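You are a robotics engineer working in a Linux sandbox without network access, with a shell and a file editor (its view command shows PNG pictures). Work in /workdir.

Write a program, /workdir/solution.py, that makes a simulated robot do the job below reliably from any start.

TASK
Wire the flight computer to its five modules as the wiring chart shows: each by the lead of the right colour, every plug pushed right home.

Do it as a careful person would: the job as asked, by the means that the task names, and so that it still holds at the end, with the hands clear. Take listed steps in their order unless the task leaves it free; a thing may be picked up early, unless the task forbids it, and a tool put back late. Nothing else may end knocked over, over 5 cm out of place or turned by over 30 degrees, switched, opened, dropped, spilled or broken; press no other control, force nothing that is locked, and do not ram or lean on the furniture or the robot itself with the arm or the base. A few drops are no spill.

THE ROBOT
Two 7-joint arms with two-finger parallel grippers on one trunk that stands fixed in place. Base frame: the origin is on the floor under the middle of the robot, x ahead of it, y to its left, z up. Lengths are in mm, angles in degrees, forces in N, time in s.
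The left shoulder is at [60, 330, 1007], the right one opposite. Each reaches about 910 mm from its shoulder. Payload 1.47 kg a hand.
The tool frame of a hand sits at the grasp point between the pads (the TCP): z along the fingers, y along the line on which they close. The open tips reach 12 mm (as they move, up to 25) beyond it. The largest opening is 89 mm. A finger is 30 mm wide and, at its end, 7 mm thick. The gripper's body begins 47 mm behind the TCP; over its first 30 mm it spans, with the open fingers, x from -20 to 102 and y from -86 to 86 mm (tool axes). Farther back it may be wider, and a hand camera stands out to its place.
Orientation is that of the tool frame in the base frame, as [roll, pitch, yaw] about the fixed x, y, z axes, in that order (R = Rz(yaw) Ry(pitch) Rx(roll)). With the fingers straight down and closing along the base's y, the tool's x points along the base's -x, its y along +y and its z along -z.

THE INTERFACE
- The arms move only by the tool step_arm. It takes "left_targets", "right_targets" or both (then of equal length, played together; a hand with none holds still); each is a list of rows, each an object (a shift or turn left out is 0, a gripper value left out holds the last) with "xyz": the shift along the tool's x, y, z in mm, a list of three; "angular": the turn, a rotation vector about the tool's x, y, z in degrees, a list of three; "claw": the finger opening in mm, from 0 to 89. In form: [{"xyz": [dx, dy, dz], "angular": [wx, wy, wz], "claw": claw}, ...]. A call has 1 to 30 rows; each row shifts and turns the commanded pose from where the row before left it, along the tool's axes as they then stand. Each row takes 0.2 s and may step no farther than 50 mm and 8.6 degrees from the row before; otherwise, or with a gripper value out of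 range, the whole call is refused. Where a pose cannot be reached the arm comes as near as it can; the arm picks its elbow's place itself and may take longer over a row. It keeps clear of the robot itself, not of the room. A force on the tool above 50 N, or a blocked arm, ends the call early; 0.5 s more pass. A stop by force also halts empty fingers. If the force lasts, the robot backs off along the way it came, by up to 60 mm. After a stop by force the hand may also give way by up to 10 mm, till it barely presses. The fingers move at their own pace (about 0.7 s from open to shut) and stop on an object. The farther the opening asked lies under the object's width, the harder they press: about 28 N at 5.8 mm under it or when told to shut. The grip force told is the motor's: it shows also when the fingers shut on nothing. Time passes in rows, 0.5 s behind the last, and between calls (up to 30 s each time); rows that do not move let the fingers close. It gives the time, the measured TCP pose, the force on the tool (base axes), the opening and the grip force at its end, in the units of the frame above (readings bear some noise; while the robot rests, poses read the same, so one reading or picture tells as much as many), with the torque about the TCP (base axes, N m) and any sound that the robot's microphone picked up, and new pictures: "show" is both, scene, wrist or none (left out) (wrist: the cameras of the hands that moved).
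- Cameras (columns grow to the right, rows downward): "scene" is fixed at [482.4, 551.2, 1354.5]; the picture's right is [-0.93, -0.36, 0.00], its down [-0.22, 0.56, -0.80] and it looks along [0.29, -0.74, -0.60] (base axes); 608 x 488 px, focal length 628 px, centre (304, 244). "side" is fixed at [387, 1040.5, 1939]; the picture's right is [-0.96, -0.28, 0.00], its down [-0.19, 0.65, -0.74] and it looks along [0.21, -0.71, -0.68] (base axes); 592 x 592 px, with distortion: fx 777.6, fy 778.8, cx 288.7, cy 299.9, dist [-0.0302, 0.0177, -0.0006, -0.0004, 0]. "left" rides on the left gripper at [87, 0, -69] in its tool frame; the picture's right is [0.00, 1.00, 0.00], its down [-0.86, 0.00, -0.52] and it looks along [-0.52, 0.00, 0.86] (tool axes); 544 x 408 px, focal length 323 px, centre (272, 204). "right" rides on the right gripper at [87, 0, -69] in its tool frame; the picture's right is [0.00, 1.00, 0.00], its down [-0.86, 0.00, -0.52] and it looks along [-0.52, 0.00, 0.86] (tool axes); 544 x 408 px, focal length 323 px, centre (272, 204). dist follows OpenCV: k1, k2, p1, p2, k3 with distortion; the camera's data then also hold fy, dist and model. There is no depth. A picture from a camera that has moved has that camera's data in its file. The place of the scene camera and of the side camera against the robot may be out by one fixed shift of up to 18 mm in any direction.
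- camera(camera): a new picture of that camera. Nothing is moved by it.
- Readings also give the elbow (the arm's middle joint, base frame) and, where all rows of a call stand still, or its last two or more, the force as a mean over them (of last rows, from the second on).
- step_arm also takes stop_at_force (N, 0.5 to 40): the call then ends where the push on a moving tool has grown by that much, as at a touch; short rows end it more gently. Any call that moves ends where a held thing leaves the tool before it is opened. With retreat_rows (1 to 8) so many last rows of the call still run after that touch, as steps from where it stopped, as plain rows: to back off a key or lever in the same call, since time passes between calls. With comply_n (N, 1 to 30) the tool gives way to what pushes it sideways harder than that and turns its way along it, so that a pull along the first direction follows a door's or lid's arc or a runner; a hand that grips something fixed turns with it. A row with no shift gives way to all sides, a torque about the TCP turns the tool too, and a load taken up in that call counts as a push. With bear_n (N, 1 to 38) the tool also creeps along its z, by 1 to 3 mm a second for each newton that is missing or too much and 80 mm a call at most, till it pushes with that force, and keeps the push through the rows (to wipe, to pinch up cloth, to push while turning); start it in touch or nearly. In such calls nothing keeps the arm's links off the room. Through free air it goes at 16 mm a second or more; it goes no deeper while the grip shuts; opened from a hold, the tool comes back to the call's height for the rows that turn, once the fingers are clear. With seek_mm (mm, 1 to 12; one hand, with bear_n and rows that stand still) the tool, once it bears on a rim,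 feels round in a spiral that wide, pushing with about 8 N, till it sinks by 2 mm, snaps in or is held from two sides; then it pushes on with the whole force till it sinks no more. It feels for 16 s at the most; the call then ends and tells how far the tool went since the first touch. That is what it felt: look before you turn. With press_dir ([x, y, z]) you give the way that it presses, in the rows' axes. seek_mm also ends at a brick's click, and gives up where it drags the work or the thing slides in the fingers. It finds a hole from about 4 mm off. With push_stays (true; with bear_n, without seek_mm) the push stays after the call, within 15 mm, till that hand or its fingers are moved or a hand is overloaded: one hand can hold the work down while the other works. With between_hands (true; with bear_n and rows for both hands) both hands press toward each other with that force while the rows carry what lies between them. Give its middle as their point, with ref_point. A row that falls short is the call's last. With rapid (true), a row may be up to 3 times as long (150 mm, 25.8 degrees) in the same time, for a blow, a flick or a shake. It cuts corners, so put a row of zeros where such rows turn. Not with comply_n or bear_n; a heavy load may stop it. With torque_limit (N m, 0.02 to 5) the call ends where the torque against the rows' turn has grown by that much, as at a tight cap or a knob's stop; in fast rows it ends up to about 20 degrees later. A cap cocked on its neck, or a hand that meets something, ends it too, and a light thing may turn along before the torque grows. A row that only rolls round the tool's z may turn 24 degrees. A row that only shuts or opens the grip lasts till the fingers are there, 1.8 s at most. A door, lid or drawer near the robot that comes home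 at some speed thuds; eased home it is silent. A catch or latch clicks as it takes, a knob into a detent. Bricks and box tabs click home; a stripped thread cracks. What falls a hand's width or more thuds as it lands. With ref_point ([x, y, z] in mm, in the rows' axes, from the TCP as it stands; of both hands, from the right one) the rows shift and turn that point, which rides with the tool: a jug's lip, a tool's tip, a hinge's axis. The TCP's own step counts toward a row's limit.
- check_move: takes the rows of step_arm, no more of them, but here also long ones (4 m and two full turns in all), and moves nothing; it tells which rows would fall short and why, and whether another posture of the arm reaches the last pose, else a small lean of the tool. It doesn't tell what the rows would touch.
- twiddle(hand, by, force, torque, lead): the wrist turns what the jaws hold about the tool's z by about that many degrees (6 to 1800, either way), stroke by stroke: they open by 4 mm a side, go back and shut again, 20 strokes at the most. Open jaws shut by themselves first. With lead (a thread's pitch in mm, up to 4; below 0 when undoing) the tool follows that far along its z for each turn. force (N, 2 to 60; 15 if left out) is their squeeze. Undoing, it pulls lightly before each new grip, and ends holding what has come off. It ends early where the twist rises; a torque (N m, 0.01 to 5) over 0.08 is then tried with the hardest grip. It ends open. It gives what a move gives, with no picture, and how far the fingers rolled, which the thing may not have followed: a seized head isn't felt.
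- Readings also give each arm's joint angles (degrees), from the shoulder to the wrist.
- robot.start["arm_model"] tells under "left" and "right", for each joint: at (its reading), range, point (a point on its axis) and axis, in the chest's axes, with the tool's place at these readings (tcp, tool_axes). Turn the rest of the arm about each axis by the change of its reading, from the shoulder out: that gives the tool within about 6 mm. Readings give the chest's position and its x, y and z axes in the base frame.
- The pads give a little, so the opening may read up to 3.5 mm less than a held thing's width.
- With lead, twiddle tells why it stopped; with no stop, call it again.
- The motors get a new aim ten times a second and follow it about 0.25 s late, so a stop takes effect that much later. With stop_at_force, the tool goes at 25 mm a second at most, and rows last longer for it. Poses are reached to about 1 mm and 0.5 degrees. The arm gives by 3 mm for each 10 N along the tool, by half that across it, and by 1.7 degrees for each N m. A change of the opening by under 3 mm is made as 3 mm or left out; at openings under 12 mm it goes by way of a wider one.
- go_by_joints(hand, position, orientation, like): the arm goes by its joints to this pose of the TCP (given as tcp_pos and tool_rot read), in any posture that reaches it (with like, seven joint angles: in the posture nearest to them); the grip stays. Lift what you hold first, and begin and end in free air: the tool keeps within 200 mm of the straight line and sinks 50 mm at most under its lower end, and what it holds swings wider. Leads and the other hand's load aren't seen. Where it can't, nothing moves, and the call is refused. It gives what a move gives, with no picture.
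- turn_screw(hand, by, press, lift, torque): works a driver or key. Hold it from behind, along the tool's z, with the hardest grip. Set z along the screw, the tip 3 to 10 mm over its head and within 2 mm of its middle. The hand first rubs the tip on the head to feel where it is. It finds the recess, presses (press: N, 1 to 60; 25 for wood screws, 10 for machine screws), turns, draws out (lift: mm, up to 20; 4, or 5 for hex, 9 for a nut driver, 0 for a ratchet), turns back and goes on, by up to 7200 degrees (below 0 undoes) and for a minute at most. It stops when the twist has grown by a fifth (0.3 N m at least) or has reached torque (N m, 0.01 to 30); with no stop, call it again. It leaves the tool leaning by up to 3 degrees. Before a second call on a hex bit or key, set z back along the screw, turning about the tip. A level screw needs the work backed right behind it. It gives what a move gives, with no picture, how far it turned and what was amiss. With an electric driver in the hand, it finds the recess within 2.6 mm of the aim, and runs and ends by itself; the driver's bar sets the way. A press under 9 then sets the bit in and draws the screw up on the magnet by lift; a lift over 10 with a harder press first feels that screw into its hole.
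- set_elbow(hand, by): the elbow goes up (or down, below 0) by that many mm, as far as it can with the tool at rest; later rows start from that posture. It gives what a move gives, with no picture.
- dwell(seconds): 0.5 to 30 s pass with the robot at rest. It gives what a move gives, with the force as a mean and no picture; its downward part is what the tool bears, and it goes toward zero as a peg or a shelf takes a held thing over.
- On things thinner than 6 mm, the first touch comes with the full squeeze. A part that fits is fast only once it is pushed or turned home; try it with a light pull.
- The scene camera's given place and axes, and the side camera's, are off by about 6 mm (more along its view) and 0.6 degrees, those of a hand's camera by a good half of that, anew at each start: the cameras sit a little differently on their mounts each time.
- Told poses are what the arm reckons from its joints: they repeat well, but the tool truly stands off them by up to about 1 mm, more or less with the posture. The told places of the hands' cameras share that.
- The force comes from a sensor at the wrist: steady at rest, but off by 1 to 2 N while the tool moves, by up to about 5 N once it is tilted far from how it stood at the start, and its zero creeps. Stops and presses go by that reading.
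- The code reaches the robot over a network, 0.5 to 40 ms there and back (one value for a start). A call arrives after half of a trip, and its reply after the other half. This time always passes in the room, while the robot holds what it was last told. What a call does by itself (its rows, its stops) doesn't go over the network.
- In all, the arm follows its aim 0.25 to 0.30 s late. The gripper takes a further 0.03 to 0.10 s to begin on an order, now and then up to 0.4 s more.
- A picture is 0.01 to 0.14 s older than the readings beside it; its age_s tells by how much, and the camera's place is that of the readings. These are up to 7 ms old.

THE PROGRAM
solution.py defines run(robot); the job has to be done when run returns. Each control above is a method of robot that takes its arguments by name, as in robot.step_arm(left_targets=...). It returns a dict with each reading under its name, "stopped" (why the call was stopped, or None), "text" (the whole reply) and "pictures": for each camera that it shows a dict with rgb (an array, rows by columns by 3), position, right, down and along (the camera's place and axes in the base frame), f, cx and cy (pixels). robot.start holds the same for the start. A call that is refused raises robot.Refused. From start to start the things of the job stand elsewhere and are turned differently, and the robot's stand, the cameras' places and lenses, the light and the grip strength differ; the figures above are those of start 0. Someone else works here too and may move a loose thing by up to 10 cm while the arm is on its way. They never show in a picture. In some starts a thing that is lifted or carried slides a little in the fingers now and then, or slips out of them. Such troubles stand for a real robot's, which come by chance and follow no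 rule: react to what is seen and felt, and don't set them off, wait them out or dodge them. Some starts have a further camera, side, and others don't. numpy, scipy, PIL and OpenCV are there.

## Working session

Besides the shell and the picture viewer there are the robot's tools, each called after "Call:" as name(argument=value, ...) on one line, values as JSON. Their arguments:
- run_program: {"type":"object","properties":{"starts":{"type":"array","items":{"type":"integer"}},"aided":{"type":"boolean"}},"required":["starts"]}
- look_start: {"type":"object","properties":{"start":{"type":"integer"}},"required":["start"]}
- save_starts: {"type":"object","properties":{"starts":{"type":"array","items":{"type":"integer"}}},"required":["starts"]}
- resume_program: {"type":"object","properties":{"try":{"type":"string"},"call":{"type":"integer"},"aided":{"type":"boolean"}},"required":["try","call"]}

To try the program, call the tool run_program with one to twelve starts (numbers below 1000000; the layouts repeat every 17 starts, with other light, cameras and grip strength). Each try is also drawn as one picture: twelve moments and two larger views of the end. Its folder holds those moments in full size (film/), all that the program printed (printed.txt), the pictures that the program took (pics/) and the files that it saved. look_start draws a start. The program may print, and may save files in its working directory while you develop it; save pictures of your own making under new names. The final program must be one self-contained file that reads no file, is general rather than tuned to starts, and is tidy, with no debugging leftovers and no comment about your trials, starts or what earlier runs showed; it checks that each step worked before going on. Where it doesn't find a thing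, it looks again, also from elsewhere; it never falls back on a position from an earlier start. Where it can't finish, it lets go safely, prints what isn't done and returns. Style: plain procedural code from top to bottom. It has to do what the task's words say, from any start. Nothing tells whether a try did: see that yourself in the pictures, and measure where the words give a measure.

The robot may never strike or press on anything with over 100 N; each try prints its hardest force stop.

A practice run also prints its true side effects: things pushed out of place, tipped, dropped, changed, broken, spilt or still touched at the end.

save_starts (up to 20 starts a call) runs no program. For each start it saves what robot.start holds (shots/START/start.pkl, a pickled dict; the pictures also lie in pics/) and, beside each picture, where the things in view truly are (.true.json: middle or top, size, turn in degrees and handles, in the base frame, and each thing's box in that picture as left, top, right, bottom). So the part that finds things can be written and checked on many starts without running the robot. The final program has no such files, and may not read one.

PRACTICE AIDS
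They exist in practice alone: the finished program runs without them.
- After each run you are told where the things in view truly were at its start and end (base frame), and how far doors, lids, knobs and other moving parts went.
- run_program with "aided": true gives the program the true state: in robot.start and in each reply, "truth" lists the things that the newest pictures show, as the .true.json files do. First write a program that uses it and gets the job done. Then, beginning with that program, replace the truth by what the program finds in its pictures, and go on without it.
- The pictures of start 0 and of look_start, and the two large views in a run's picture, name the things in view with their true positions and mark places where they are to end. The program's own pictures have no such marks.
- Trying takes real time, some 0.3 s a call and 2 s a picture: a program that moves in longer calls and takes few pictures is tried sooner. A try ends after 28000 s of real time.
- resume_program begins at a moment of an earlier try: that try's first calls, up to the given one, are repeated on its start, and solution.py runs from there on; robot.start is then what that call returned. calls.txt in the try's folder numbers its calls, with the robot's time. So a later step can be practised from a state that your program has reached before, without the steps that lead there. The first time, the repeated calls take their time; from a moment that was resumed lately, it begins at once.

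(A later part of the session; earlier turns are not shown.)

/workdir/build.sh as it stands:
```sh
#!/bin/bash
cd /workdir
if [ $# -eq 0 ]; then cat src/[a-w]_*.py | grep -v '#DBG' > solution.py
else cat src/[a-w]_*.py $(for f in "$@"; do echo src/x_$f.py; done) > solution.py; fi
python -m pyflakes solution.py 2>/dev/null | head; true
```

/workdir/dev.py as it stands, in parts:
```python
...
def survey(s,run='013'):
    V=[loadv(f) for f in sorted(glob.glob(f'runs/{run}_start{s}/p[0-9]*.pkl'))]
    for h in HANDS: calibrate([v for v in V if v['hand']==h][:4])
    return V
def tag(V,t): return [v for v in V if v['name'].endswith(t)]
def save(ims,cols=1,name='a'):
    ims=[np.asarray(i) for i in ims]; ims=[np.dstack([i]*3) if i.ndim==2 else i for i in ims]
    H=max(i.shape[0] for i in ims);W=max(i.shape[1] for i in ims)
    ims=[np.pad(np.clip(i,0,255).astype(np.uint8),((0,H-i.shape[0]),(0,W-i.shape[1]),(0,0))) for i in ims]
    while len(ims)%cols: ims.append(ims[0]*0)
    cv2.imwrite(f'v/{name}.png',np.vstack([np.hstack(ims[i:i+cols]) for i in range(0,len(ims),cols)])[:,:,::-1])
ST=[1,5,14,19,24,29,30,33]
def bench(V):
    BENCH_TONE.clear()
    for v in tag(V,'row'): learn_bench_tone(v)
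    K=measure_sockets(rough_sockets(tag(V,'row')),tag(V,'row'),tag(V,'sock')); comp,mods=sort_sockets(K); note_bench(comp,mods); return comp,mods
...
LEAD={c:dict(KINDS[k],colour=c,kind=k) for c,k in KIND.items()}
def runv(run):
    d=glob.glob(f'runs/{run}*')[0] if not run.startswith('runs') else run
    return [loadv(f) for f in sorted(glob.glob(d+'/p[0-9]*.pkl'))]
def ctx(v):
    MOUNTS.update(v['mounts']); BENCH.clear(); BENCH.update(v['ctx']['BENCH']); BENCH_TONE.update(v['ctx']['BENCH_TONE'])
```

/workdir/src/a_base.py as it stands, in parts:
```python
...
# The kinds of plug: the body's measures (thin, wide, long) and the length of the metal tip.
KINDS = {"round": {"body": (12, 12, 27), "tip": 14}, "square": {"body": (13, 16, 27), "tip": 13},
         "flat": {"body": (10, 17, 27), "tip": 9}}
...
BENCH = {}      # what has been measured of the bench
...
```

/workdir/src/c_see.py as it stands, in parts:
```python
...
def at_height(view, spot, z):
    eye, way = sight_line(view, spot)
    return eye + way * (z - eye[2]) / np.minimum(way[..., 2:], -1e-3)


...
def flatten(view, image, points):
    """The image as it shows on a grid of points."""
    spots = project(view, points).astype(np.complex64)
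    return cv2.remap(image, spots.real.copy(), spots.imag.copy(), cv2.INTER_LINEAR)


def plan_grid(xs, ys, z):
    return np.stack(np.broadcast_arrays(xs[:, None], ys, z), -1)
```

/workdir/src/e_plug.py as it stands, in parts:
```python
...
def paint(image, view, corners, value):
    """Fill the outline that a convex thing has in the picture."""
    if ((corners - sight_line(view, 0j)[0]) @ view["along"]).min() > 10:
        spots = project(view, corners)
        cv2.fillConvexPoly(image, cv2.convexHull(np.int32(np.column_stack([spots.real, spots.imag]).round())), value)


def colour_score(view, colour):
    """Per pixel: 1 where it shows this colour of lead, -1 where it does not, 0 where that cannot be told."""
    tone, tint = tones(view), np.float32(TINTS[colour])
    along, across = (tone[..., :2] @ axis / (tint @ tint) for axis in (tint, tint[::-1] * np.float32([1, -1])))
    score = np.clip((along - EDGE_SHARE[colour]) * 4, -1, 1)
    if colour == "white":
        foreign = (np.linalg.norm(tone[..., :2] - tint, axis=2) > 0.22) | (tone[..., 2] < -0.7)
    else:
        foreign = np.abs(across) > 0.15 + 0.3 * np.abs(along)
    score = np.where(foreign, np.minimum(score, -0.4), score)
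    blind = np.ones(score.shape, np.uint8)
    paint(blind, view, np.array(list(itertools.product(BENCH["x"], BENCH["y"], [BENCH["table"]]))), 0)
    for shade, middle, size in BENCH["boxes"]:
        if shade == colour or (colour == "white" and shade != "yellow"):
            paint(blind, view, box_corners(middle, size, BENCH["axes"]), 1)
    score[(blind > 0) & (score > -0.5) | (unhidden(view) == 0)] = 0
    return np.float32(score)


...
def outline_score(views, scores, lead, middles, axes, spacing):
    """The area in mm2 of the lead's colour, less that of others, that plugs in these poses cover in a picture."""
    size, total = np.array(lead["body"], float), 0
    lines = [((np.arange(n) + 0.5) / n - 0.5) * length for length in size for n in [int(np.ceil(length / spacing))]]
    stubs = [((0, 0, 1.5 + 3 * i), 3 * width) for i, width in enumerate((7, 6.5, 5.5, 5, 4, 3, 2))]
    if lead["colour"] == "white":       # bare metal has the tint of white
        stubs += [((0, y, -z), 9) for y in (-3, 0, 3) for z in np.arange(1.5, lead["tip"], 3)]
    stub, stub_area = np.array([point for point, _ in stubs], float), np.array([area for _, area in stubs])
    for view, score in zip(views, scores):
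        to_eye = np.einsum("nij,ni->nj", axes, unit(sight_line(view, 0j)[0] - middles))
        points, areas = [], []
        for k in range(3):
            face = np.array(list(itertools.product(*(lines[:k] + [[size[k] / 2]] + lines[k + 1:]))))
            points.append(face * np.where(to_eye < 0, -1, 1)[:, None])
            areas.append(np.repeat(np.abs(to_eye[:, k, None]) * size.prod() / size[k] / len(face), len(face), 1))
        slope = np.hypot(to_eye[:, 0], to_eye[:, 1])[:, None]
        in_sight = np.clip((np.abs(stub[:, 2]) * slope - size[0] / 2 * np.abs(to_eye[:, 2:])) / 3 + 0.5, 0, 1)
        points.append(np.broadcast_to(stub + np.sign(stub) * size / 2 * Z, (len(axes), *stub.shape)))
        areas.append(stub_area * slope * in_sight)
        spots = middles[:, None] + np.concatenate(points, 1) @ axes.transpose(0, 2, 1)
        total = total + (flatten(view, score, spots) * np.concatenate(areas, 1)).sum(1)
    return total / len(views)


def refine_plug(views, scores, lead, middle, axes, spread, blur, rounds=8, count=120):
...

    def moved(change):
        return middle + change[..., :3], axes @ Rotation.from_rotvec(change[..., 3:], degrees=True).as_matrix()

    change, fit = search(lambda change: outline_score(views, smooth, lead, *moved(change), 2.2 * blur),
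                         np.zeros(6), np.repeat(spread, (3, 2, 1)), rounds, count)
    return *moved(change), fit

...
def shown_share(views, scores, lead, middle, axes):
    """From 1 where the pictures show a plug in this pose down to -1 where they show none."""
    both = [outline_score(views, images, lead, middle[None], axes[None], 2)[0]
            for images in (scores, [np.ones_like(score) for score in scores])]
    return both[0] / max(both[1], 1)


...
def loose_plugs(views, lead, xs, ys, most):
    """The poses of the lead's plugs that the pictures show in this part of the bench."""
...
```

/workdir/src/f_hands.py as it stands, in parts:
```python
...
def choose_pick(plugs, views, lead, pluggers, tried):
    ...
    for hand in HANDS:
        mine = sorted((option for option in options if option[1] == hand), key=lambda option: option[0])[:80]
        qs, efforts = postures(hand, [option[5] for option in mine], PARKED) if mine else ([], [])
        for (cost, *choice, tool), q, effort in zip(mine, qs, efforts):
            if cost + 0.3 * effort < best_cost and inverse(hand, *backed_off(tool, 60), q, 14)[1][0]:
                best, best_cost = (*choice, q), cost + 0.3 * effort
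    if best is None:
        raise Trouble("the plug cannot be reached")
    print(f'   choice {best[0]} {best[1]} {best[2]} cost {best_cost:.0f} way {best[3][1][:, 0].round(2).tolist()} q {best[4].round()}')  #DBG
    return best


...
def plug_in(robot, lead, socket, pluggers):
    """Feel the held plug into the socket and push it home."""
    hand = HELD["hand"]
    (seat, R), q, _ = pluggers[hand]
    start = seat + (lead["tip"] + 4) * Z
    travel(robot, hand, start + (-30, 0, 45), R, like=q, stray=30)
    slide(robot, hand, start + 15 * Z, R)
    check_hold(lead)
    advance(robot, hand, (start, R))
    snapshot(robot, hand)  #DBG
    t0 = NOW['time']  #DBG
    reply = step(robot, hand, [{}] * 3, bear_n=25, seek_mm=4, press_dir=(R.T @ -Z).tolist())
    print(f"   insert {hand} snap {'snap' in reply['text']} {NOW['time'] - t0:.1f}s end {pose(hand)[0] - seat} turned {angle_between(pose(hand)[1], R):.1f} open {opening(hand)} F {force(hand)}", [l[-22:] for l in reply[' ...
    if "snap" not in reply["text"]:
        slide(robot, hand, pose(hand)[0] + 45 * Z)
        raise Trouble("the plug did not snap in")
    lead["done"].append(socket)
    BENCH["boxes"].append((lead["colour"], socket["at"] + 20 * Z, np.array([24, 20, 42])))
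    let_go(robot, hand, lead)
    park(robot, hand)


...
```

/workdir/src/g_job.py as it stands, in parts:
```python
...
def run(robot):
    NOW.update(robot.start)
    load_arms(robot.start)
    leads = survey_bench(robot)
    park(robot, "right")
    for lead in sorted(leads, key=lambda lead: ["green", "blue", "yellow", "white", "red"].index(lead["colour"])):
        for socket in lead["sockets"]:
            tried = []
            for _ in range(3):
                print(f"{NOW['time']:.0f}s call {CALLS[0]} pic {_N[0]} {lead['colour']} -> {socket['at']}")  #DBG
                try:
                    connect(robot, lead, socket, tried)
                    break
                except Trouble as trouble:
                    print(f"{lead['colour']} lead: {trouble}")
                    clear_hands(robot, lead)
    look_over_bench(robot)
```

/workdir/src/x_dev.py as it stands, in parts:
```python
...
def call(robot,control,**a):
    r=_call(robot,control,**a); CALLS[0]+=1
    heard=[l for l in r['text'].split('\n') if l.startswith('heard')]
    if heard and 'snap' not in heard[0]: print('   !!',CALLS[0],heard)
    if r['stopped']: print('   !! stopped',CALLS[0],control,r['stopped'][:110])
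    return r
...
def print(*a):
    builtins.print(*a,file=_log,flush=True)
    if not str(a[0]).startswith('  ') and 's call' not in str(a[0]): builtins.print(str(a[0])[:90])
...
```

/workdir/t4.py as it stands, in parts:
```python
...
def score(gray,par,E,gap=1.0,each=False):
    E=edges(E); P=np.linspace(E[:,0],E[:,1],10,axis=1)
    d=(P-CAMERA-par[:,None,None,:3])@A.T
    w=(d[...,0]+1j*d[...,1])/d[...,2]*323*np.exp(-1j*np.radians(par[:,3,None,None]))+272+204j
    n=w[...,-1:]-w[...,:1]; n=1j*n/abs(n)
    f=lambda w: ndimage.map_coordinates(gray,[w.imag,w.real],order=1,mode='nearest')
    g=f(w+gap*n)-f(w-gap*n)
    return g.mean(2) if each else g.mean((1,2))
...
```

View /workdir/runs/017_start0/film.png

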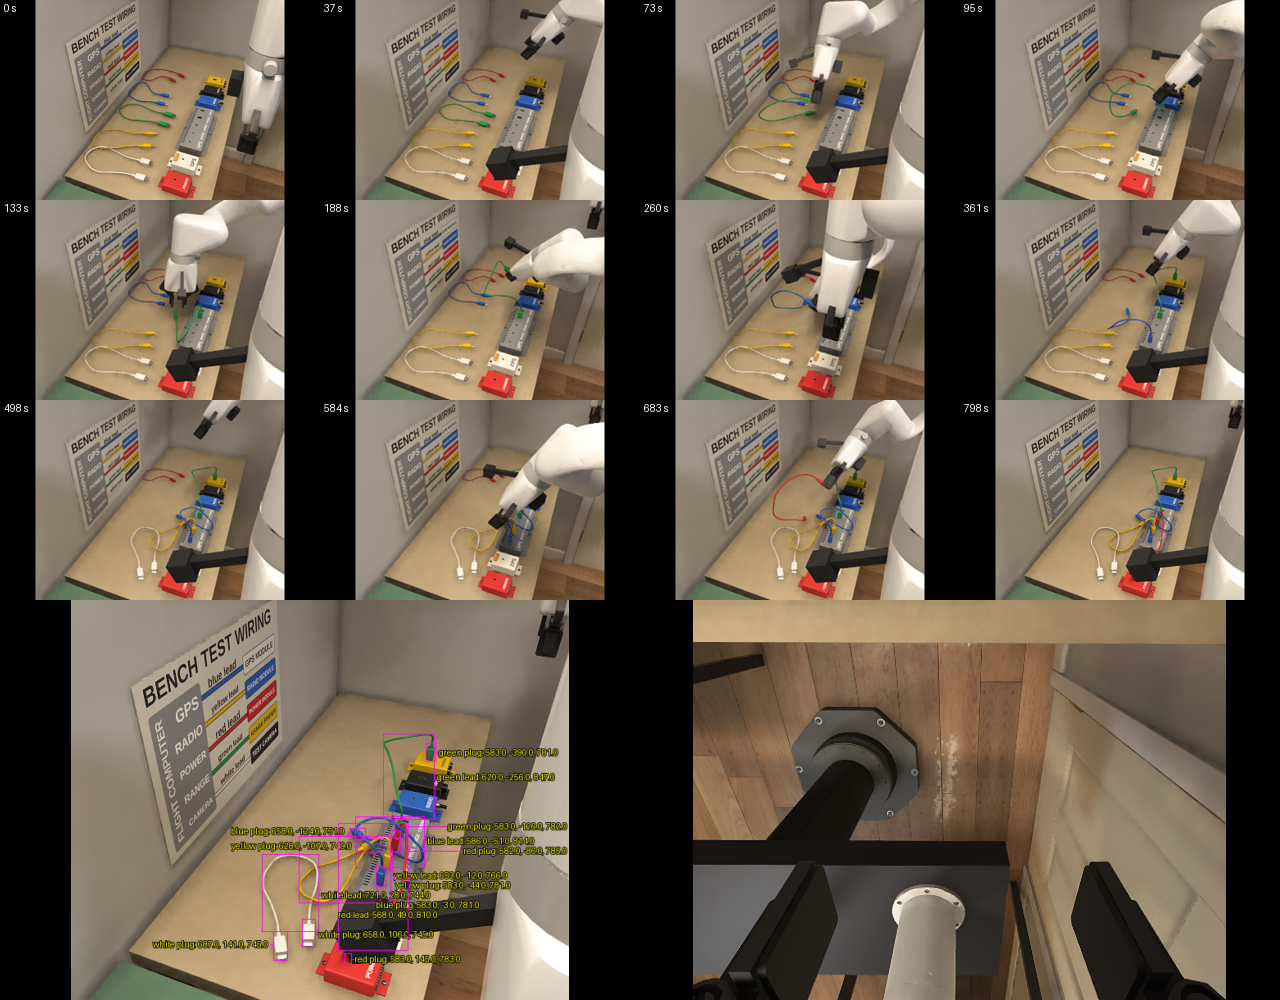

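```bash
cd /workdir && cat > t16.py <<'E'
exec(open('dev.py').read())
V=runv('017')
for i in range(104,len(V)):
    print(i,V[i]['call'],[(t['centre'],t['tilt'],t.get('foot_top_z')) for t in V[i]['S']['truth'] if t['name']=='red plug'])
print([ (t['name'],t['centre'],t.get('tilt'),t.get('foot_top_z')) for t in V[-1]['S']['truth']+V[-2]['S']['truth'] if 'plug' in t['name']])
save([V[i]['rgb'] for i in (22,30,42,59,64,65,105,112,113)],3)
E
python t16.py
```

```text
104 501 [([708.0, -101.0, 759.0], 39, [735.0, 783.0]), ([652.0, -113.0, 905.0], 59, [886.0, 924.0])]
105 516 [([676.0, -97.0, 747.0], 85, [739.0, 755.0]), ([584.0, -85.0, 799.0], 1, [775.0, 823.0])]
106 525 [([676.0, -96.0, 747.0], 87, [739.0, 754.0]), ([582.0, -87.0, 785.0], 6, [761.0, 810.0])]
107 529 [([676.0, -96.0, 747.0], 87, [739.0, 754.0]), ([582.0, -87.0, 785.0], 6, [761.0, 810.0])]
108 533 [([676.0, -96.0, 747.0], 87, [739.0, 754.0]), ([582.0, -87.0, 785.0], 6, [761.0, 810.0])]
109 535 [([676.0, -96.0, 747.0], 87, [739.0, 754.0]), ([582.0, -87.0, 785.0], 6, [761.0, 810.0])]
110 538 [([676.0, -96.0, 747.0], 87, [739.0, 754.0]), ([582.0, -87.0, 785.0], 6, [761.0, 810.0])]
111 550 [([654.0, 52.0, 904.0], 59, [887.0, 921.0]), ([582.0, -86.0, 785.0], 5, [761.0, 810.0])]
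112 565 [([585.0, 144.0, 801.0], 0, [777.0, 825.0]), ([582.0, -86.0, 785.0], 5, [761.0, 810.0])]
113 574 [([583.0, 145.0, 783.0], 1, [759.0, 807.0]), ([582.0, -86.0, 785.0], 5, [761.0, 810.0])]
114 578 [([583.0, 145.0, 783.0], 1, [759.0, 807.0]), ([582.0, -86.0, 785.0], 5, [761.0, 810.0])]
[('white plug', [687.0, 141.0, 745.0], 90, [740.0, 750.0]), ('white plug', [658.0, 106.0, 745.0], 90, [740.0, 750.0]), ('yellow plug', [583.0, -44.0, 781.0], 0, [755.0, 807.0]), ('yellow plug', [628.0, -107.0, 749.0], 94, [741.0, 757.0]), ('green plug', [583.0, -126.0, 782.0], 0, [756.0, 807.0]), ('green plug', [583.0, -390.0, 781.0], 0, [756.0, 807.0]), ('blue plug', [583.0, -3.0, 781.0], 0, [755.0, 807.0]), ('blue plug', [658.0, -124.0, 751.0], 69, [735.0, 768.0]), ('red plug', [583.0, 145.0, 783.0], 1, [759.0, 807.0]), ('red plug', [582.0, -86.0, 785.0], 5, [761.0, 810.0]), ('white plug', [687.0, 141.0, 745.0], 90, [740.0, 750.0]), ('white plug', [658.0, 106.0, 745.0], 90, [740.0, 750.0]), ('yellow plug', [583.0, -44.0, 781.0], 0, [755.0, 807.0]), ('yellow plug', [628.0, -107.0, 749.0], 94, [741.0, 757.0]), ('green plug', [583.0, -126.0, 782.0], 0, [756.0, 807.0]), ('green plug', [583.0, -390.0, 781.0], 0, [756.0, 807.0]), ('blue plug', [583.0, -3.0, 781.0], 0, [755.0, 807.0]), ('blue plug', [658.0, -124.0, 751.0], 69, [735.0, 768.0]), ('red plug', [583.0, 145.0, 783.0], 1, [759.0, 807.0]), ('red plug', [582.0, -86.0, 785.0], 5, [761.0, 810.0])]
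```

View /workdir/v/a.png

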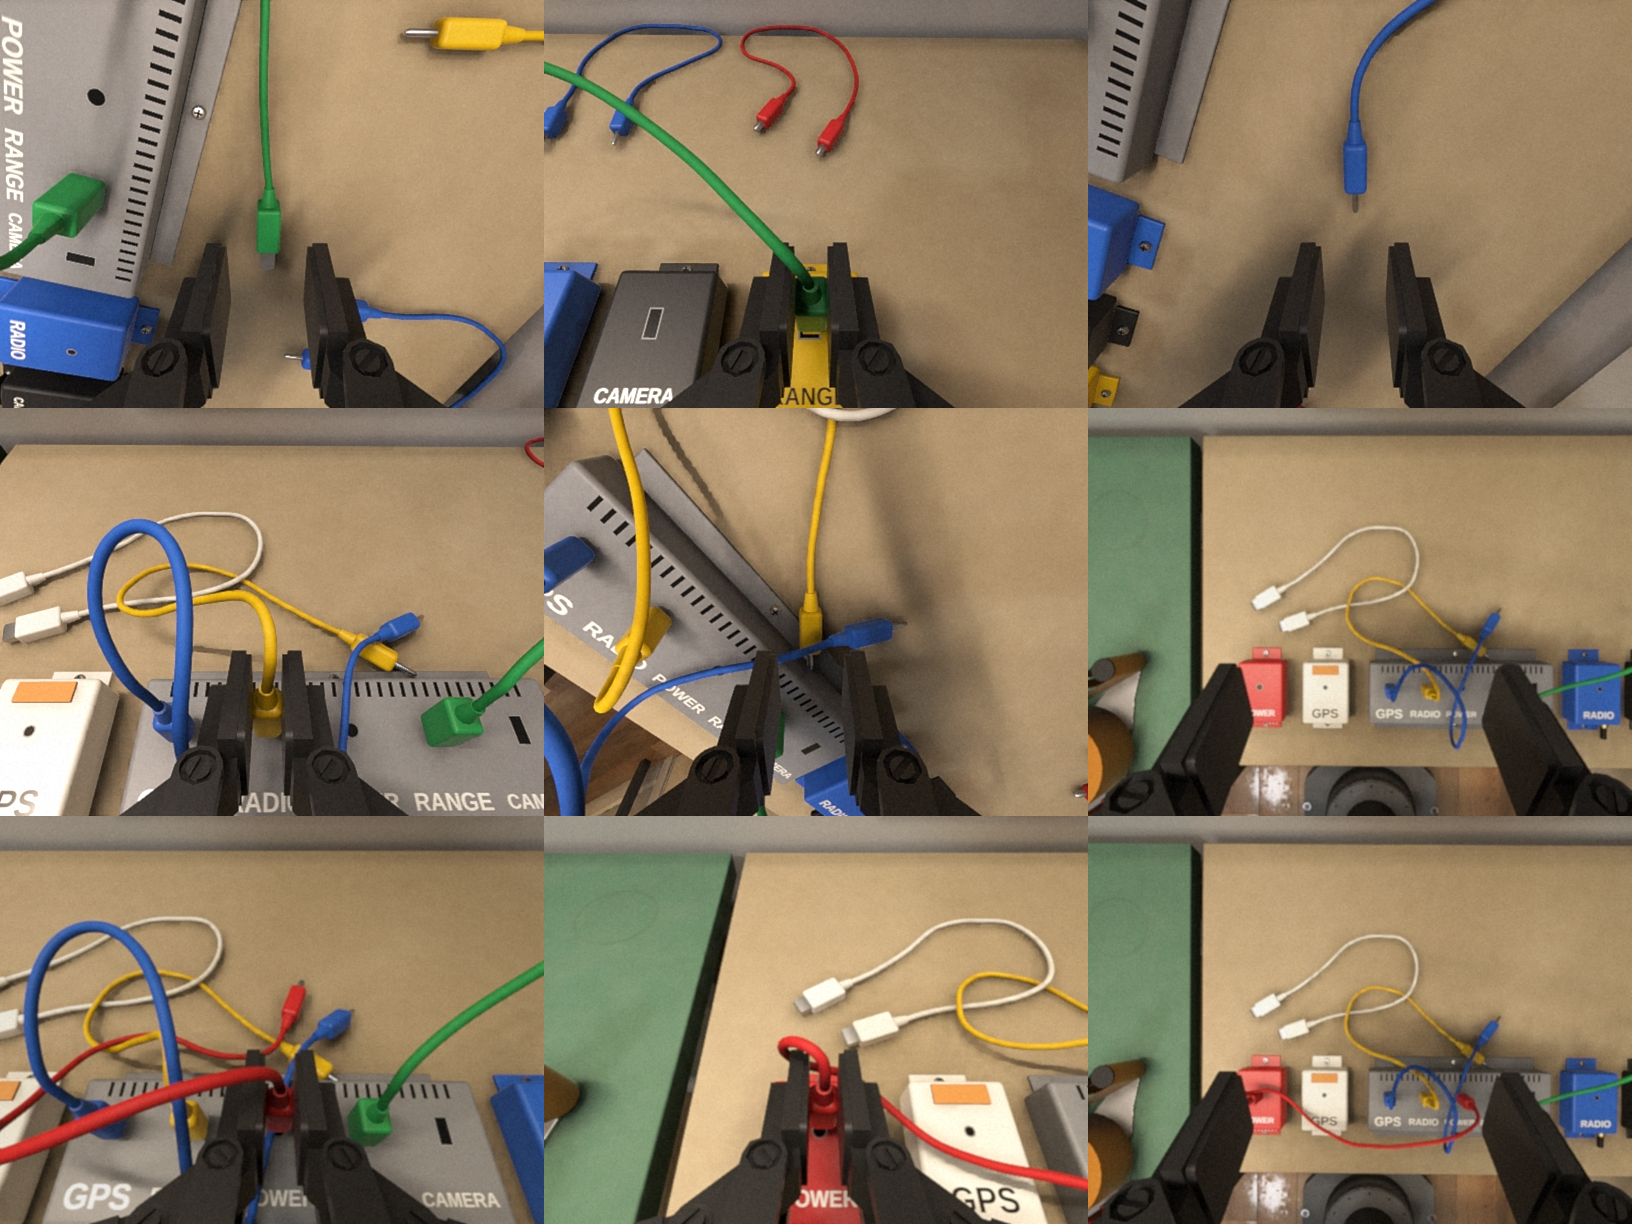

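```bash
cd /workdir && cat > t17.py <<'E'
exec(open('dev.py').read())
ims=[]
for s in ST:
    V=survey(s); bench(V); W=tag(V,'top')
    xs=np.arange(915,650,-.6); ys=np.mean(BENCH['row_y'])+np.arange(380,-380,-.6)
    g=plan_grid(xs,ys,743); a,b=[flatten(v,v['rgb'],g) for v in W]
    if W[0]['hand']=='right': a,b=b,a
    a[:,len(ys)//2:]=b[:,len(ys)//2:]; ims.append(cv2.resize(a,None,fx=.75,fy=.75,interpolation=cv2.INTER_AREA))
save(ims,2)
E
python t17.py
```

```text
(no output)
```

View /workdir/v/a.png

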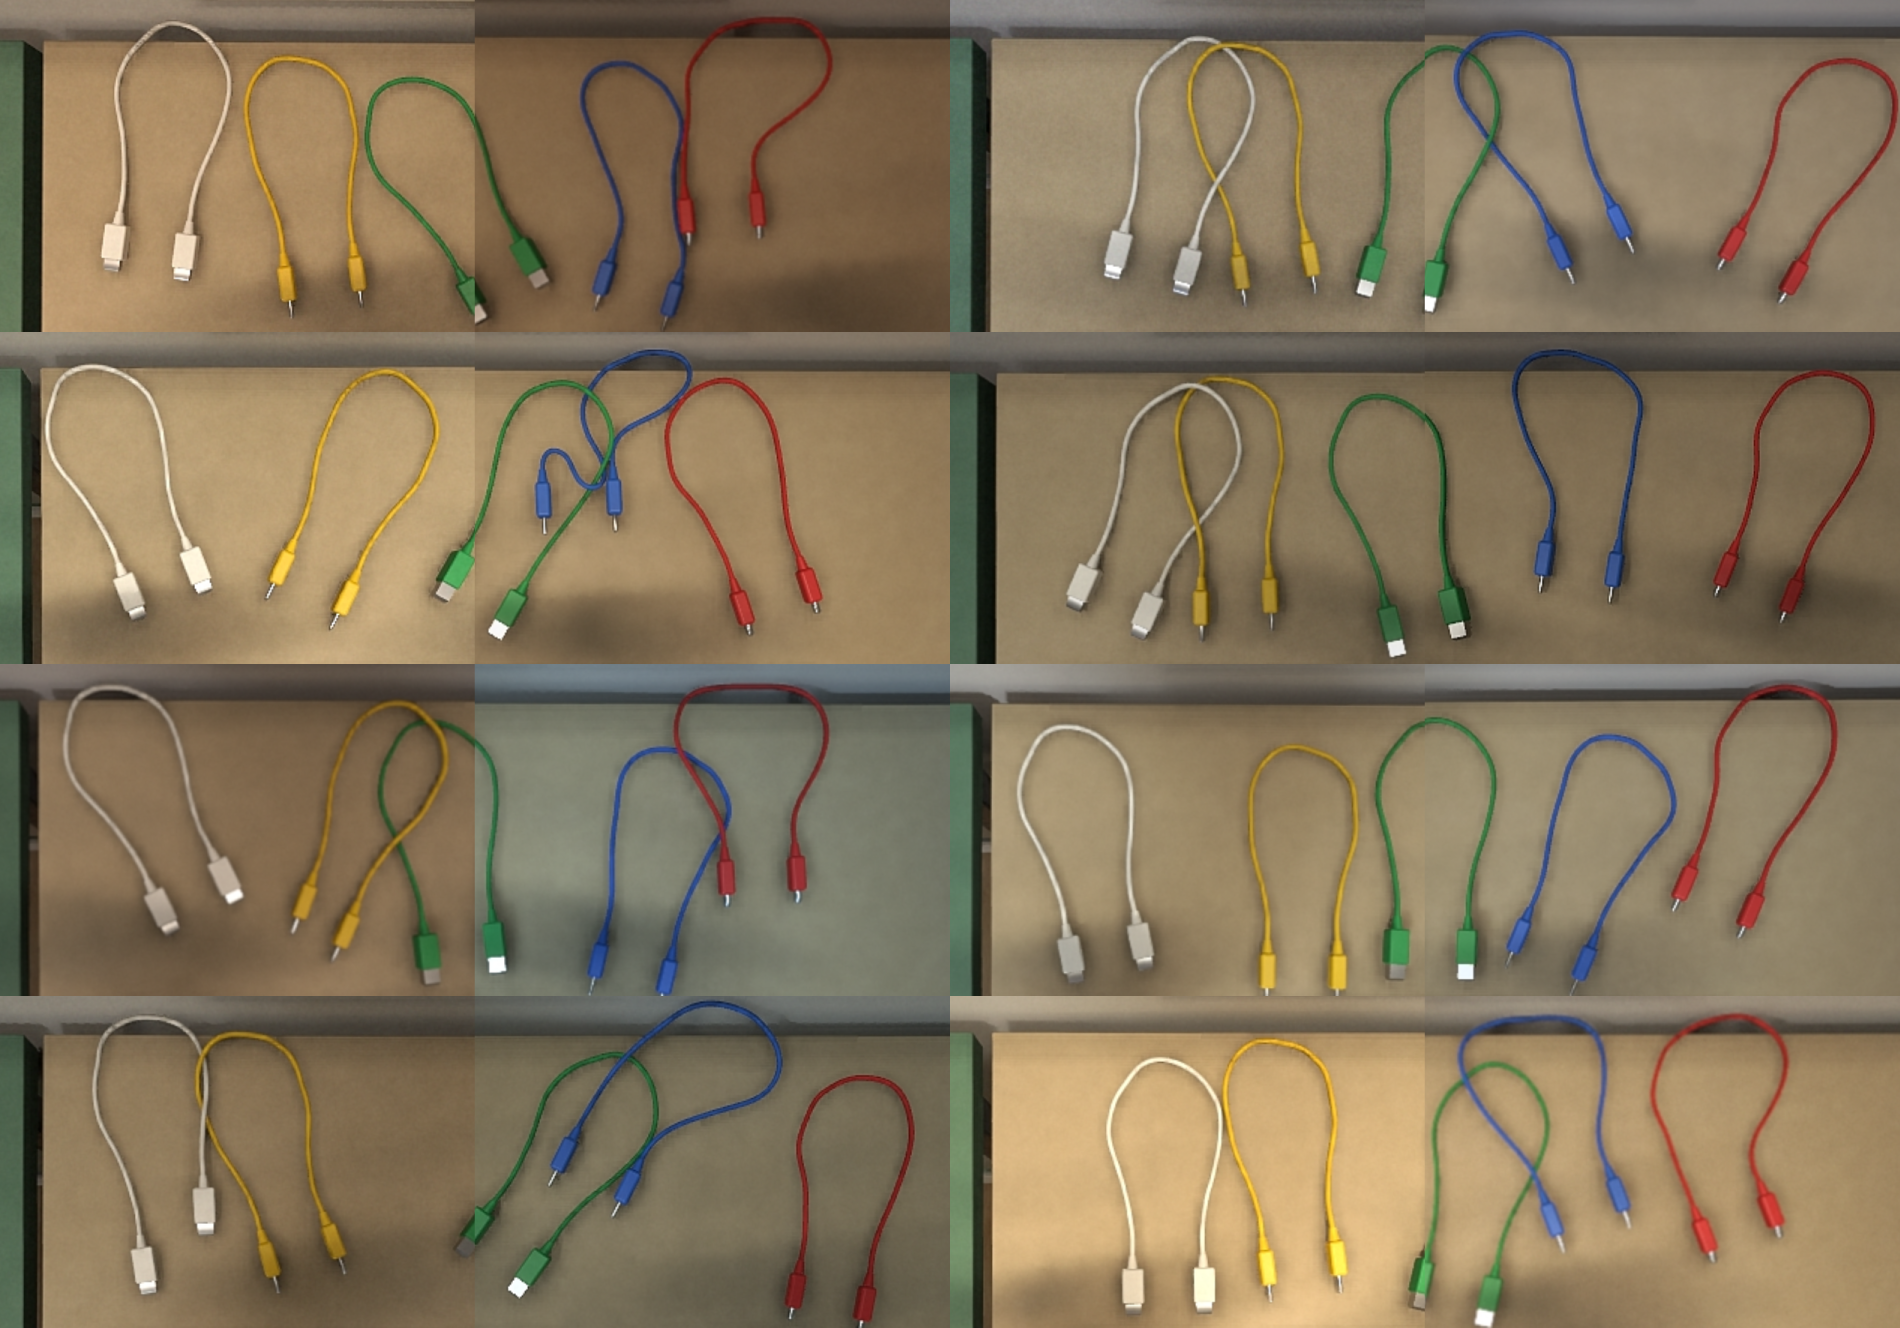

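```bash
cd /workdir && python - <<'E'
s=open('src/e_plug.py').read()
s=s.replace('''    blind = np.ones(score.shape, np.uint8)
    paint(blind, view, np.array(list(itertools.product(BENCH["x"], BENCH["y"], [BENCH["table"]]))), 0)
''','''    blind = beyond_bench(view).copy()
''')
s=s.replace('''def colour_score(view, colour):''','''def beyond_bench(view):
    if "beyond" not in view:
        rows, columns = np.indices(view["rgb"].shape[:2])
        x, y, _ = np.moveaxis(at_height(view, columns + 1j * rows, BENCH["table"]), -1, 0)
        view["beyond"] = np.uint8((x != np.clip(x, *BENCH["x"])) | (y != np.clip(y, *BENCH["y"])))
    return view["beyond"]


def colour_score(view, colour):''')
s=s.replace('''    def moved(change):
        return middle + change[..., :3], axes @ Rotation.from_rotvec(change[..., 3:], degrees=True).as_matrix()
''','''    def moved(change):
        middles = middle + change[..., :3]
        turned = axes @ Rotation.from_rotvec(change[..., 3:], degrees=True).as_matrix()
        lowest = middles[..., 2:] - np.abs(turned[..., 2, :]) @ (np.array(lead["body"])[:, None] / 2)
        return middles + np.maximum(BENCH["table"] - 0.5 - lowest, 0) * Z, turned
''')
open('src/e_plug.py','w').write(s)
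s=open('src/f_hands.py').read()
s=s.replace("reply['stopped'])  #DBG",")  #DBG").replace("{best[2]} cost","{np.array(best[2])} cost")
open('src/f_hands.py','w').write(s)
s=open('src/x_dev.py').read()
s=s.replace("if r['stopped']: print","if r['stopped'] and 'it sank' not in r['stopped']: print")
open('src/x_dev.py','w').write(s)
s=open('src/g_job.py').read()
s=s.replace('["green", "blue", "yellow", "white", "red"]','["green", "yellow", "white", "red", "blue"]')
open('src/g_job.py','w').write(s)
E
cat > t18.py <<'E'
exec(open('dev.py').read())
V=runv('017')
for i,c in ((13,'green'),(20,'green'),(33,'blue'),(40,'blue'),(55,'yellow'),(71,'white'),(101,'red'),(108,'red')):
    W=V[i:i+2]; ctx(W[0]); l=LEAD[c]; T=[t for t in W[0]['S']['truth'] if t['name']==c+' plug' and t['centre'][2]<770]
    near=np.mean([t['centre'] for t in T],0)
    for m,A in loose_plugs(W,l,near[0]+np.arange(-60,61,2.5),near[1]+np.arange(-70,71,2.5),len(T)):
        t=min(T,key=lambda t:np.linalg.norm(t['centre']-m)); tip={'red':10}.get(c,l['tip'])
        v=V[i+2]
        print(c,m-t['centre']-A[:,2]*(tip+13.5-(tip+38)/2),A[:,2].round(2).tolist(),A[:,0].round(2).tolist(),t['foot_top_z'],round(shown_share([v],[colour_score(v,c)],l,m,A),2))
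E
python t18.py; ./build.sh dev
```

```text
green [ 1.1 -0.7  1.6] [1.0, -0.02, -0.0] [-0.02, -1.0, -0.01] [740.0, 753.0] 0.9
green [ 1.2 -0.   1.5] [1.0, -0.0, -0.0] [-0.0, -1.0, -0.0] [740.0, 753.0] 0.91
green [-0.9  2.9 -0. ] [-0.32, 0.95, -0.02] [0.95, 0.32, 0.03] [740.0, 756.0] 0.94
blue [ 1.5  0.7 -0.5] [1.0, 0.06, -0.0] [0.0, -0.0, 1.0] [740.0, 752.0] 0.83
blue [ 1.   0.5 -0.5] [1.0, 0.05, -0.0] [0.0, -0.0, 1.0] [740.0, 752.0] 0.9
blue [-0.9  1.9 -1.1] [-0.46, 0.89, 0.01] [-0.03, -0.03, 1.0] [739.0, 755.0] 0.89
yellow [ 2.1 -0.   0.4] [0.94, 0.33, 0.01] [0.05, -0.14, 0.99] [740.0, 753.0] 0.85
white [ 0.9 -0.2 -0.2] [0.52, -0.85, 0.0] [-0.03, -0.02, 1.0] [740.0, 750.0] 0.8
white [ 0.6 -0.  -0.2] [0.35, -0.94, 0.02] [-0.01, 0.02, 1.0] [740.0, 750.0] 0.7
red [ 0.6 -0.1 -0.5] [0.89, -0.46, -0.0] [0.0, -0.0, 1.0] [740.0, 752.0] 0.7
red [ 1.5 -0.  -0.5] [0.9, -0.44, -0.0] [-0.0, -0.0, 1.0] [740.0, 752.0] 0.84
red [-0.6  0.1 -0.5] [-0.94, 0.34, 0.07] [0.07, -0.02, 1.0] [739.0, 754.0] 0.89
```

```bash
cd /workdir && sed -i 's/"square": {"body": (13, 16, 27)/"square": {"body": (13, 15.5, 27)/' src/a_base.py && python - <<'E'
s=open('src/e_plug.py').read()
s=s.replace('''    size, total = np.array(lead["body"], float), 0
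''','''    size, total = np.array(lead["body"]) - (0.8, 0.8, 0), 0        # a little less for the rounded edges
''')
open('src/e_plug.py','w').write(s)
E
python t18.py; ./build.sh dev
```

```text
green [ 1.1 -0.6  0. ] [1.0, -0.0, -0.0] [0.0, -0.0, 1.0] [740.0, 753.0] 0.98
green [ 1.3 -0.3  0.2] [1.0, -0.01, -0.01] [0.01, -0.01, 1.0] [740.0, 753.0] 0.97
green [-0.8  2.8  0. ] [-0.33, 0.94, 0.04] [0.94, 0.33, 0.05] [740.0, 756.0] 0.97
blue [ 1.5  0.7 -0.4] [1.0, 0.06, -0.01] [0.01, 0.0, 1.0] [740.0, 752.0] 0.91
blue [ 1.   0.4 -0.3] [1.0, 0.06, -0.01] [0.01, -0.0, 1.0] [740.0, 752.0] 0.95
blue [-0.8  1.7 -1. ] [-0.47, 0.89, 0.02] [-0.04, -0.04, 1.0] [739.0, 755.0] 0.93
yellow [ 2.  -0.   0.2] [0.94, 0.33, 0.0] [0.04, -0.11, 0.99] [740.0, 753.0] 0.93
yellow [2.9 0.8 0.3] [0.95, 0.32, -0.01] [0.01, -0.01, 1.0] [740.0, 752.0] 0.42
white [ 0.9 -0.3  0. ] [0.52, -0.86, 0.0] [-0.05, -0.03, 1.0] [740.0, 750.0] 0.86
white [ 0.6 -0.   0.1] [0.35, -0.94, 0.04] [-0.01, 0.04, 1.0] [740.0, 750.0] 0.76
red [ 0.4 -0.1 -0.5] [0.89, -0.45, -0.0] [-0.0, -0.0, 1.0] [740.0, 752.0] 0.75
red [ 1.3 -0.  -0.5] [0.9, -0.44, -0.0] [0.0, -0.0, 1.0] [740.0, 752.0] 0.92
red [-0.5  0.  -0.4] [-0.94, 0.33, 0.08] [0.07, -0.03, 1.0] [739.0, 754.0] 0.93
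```

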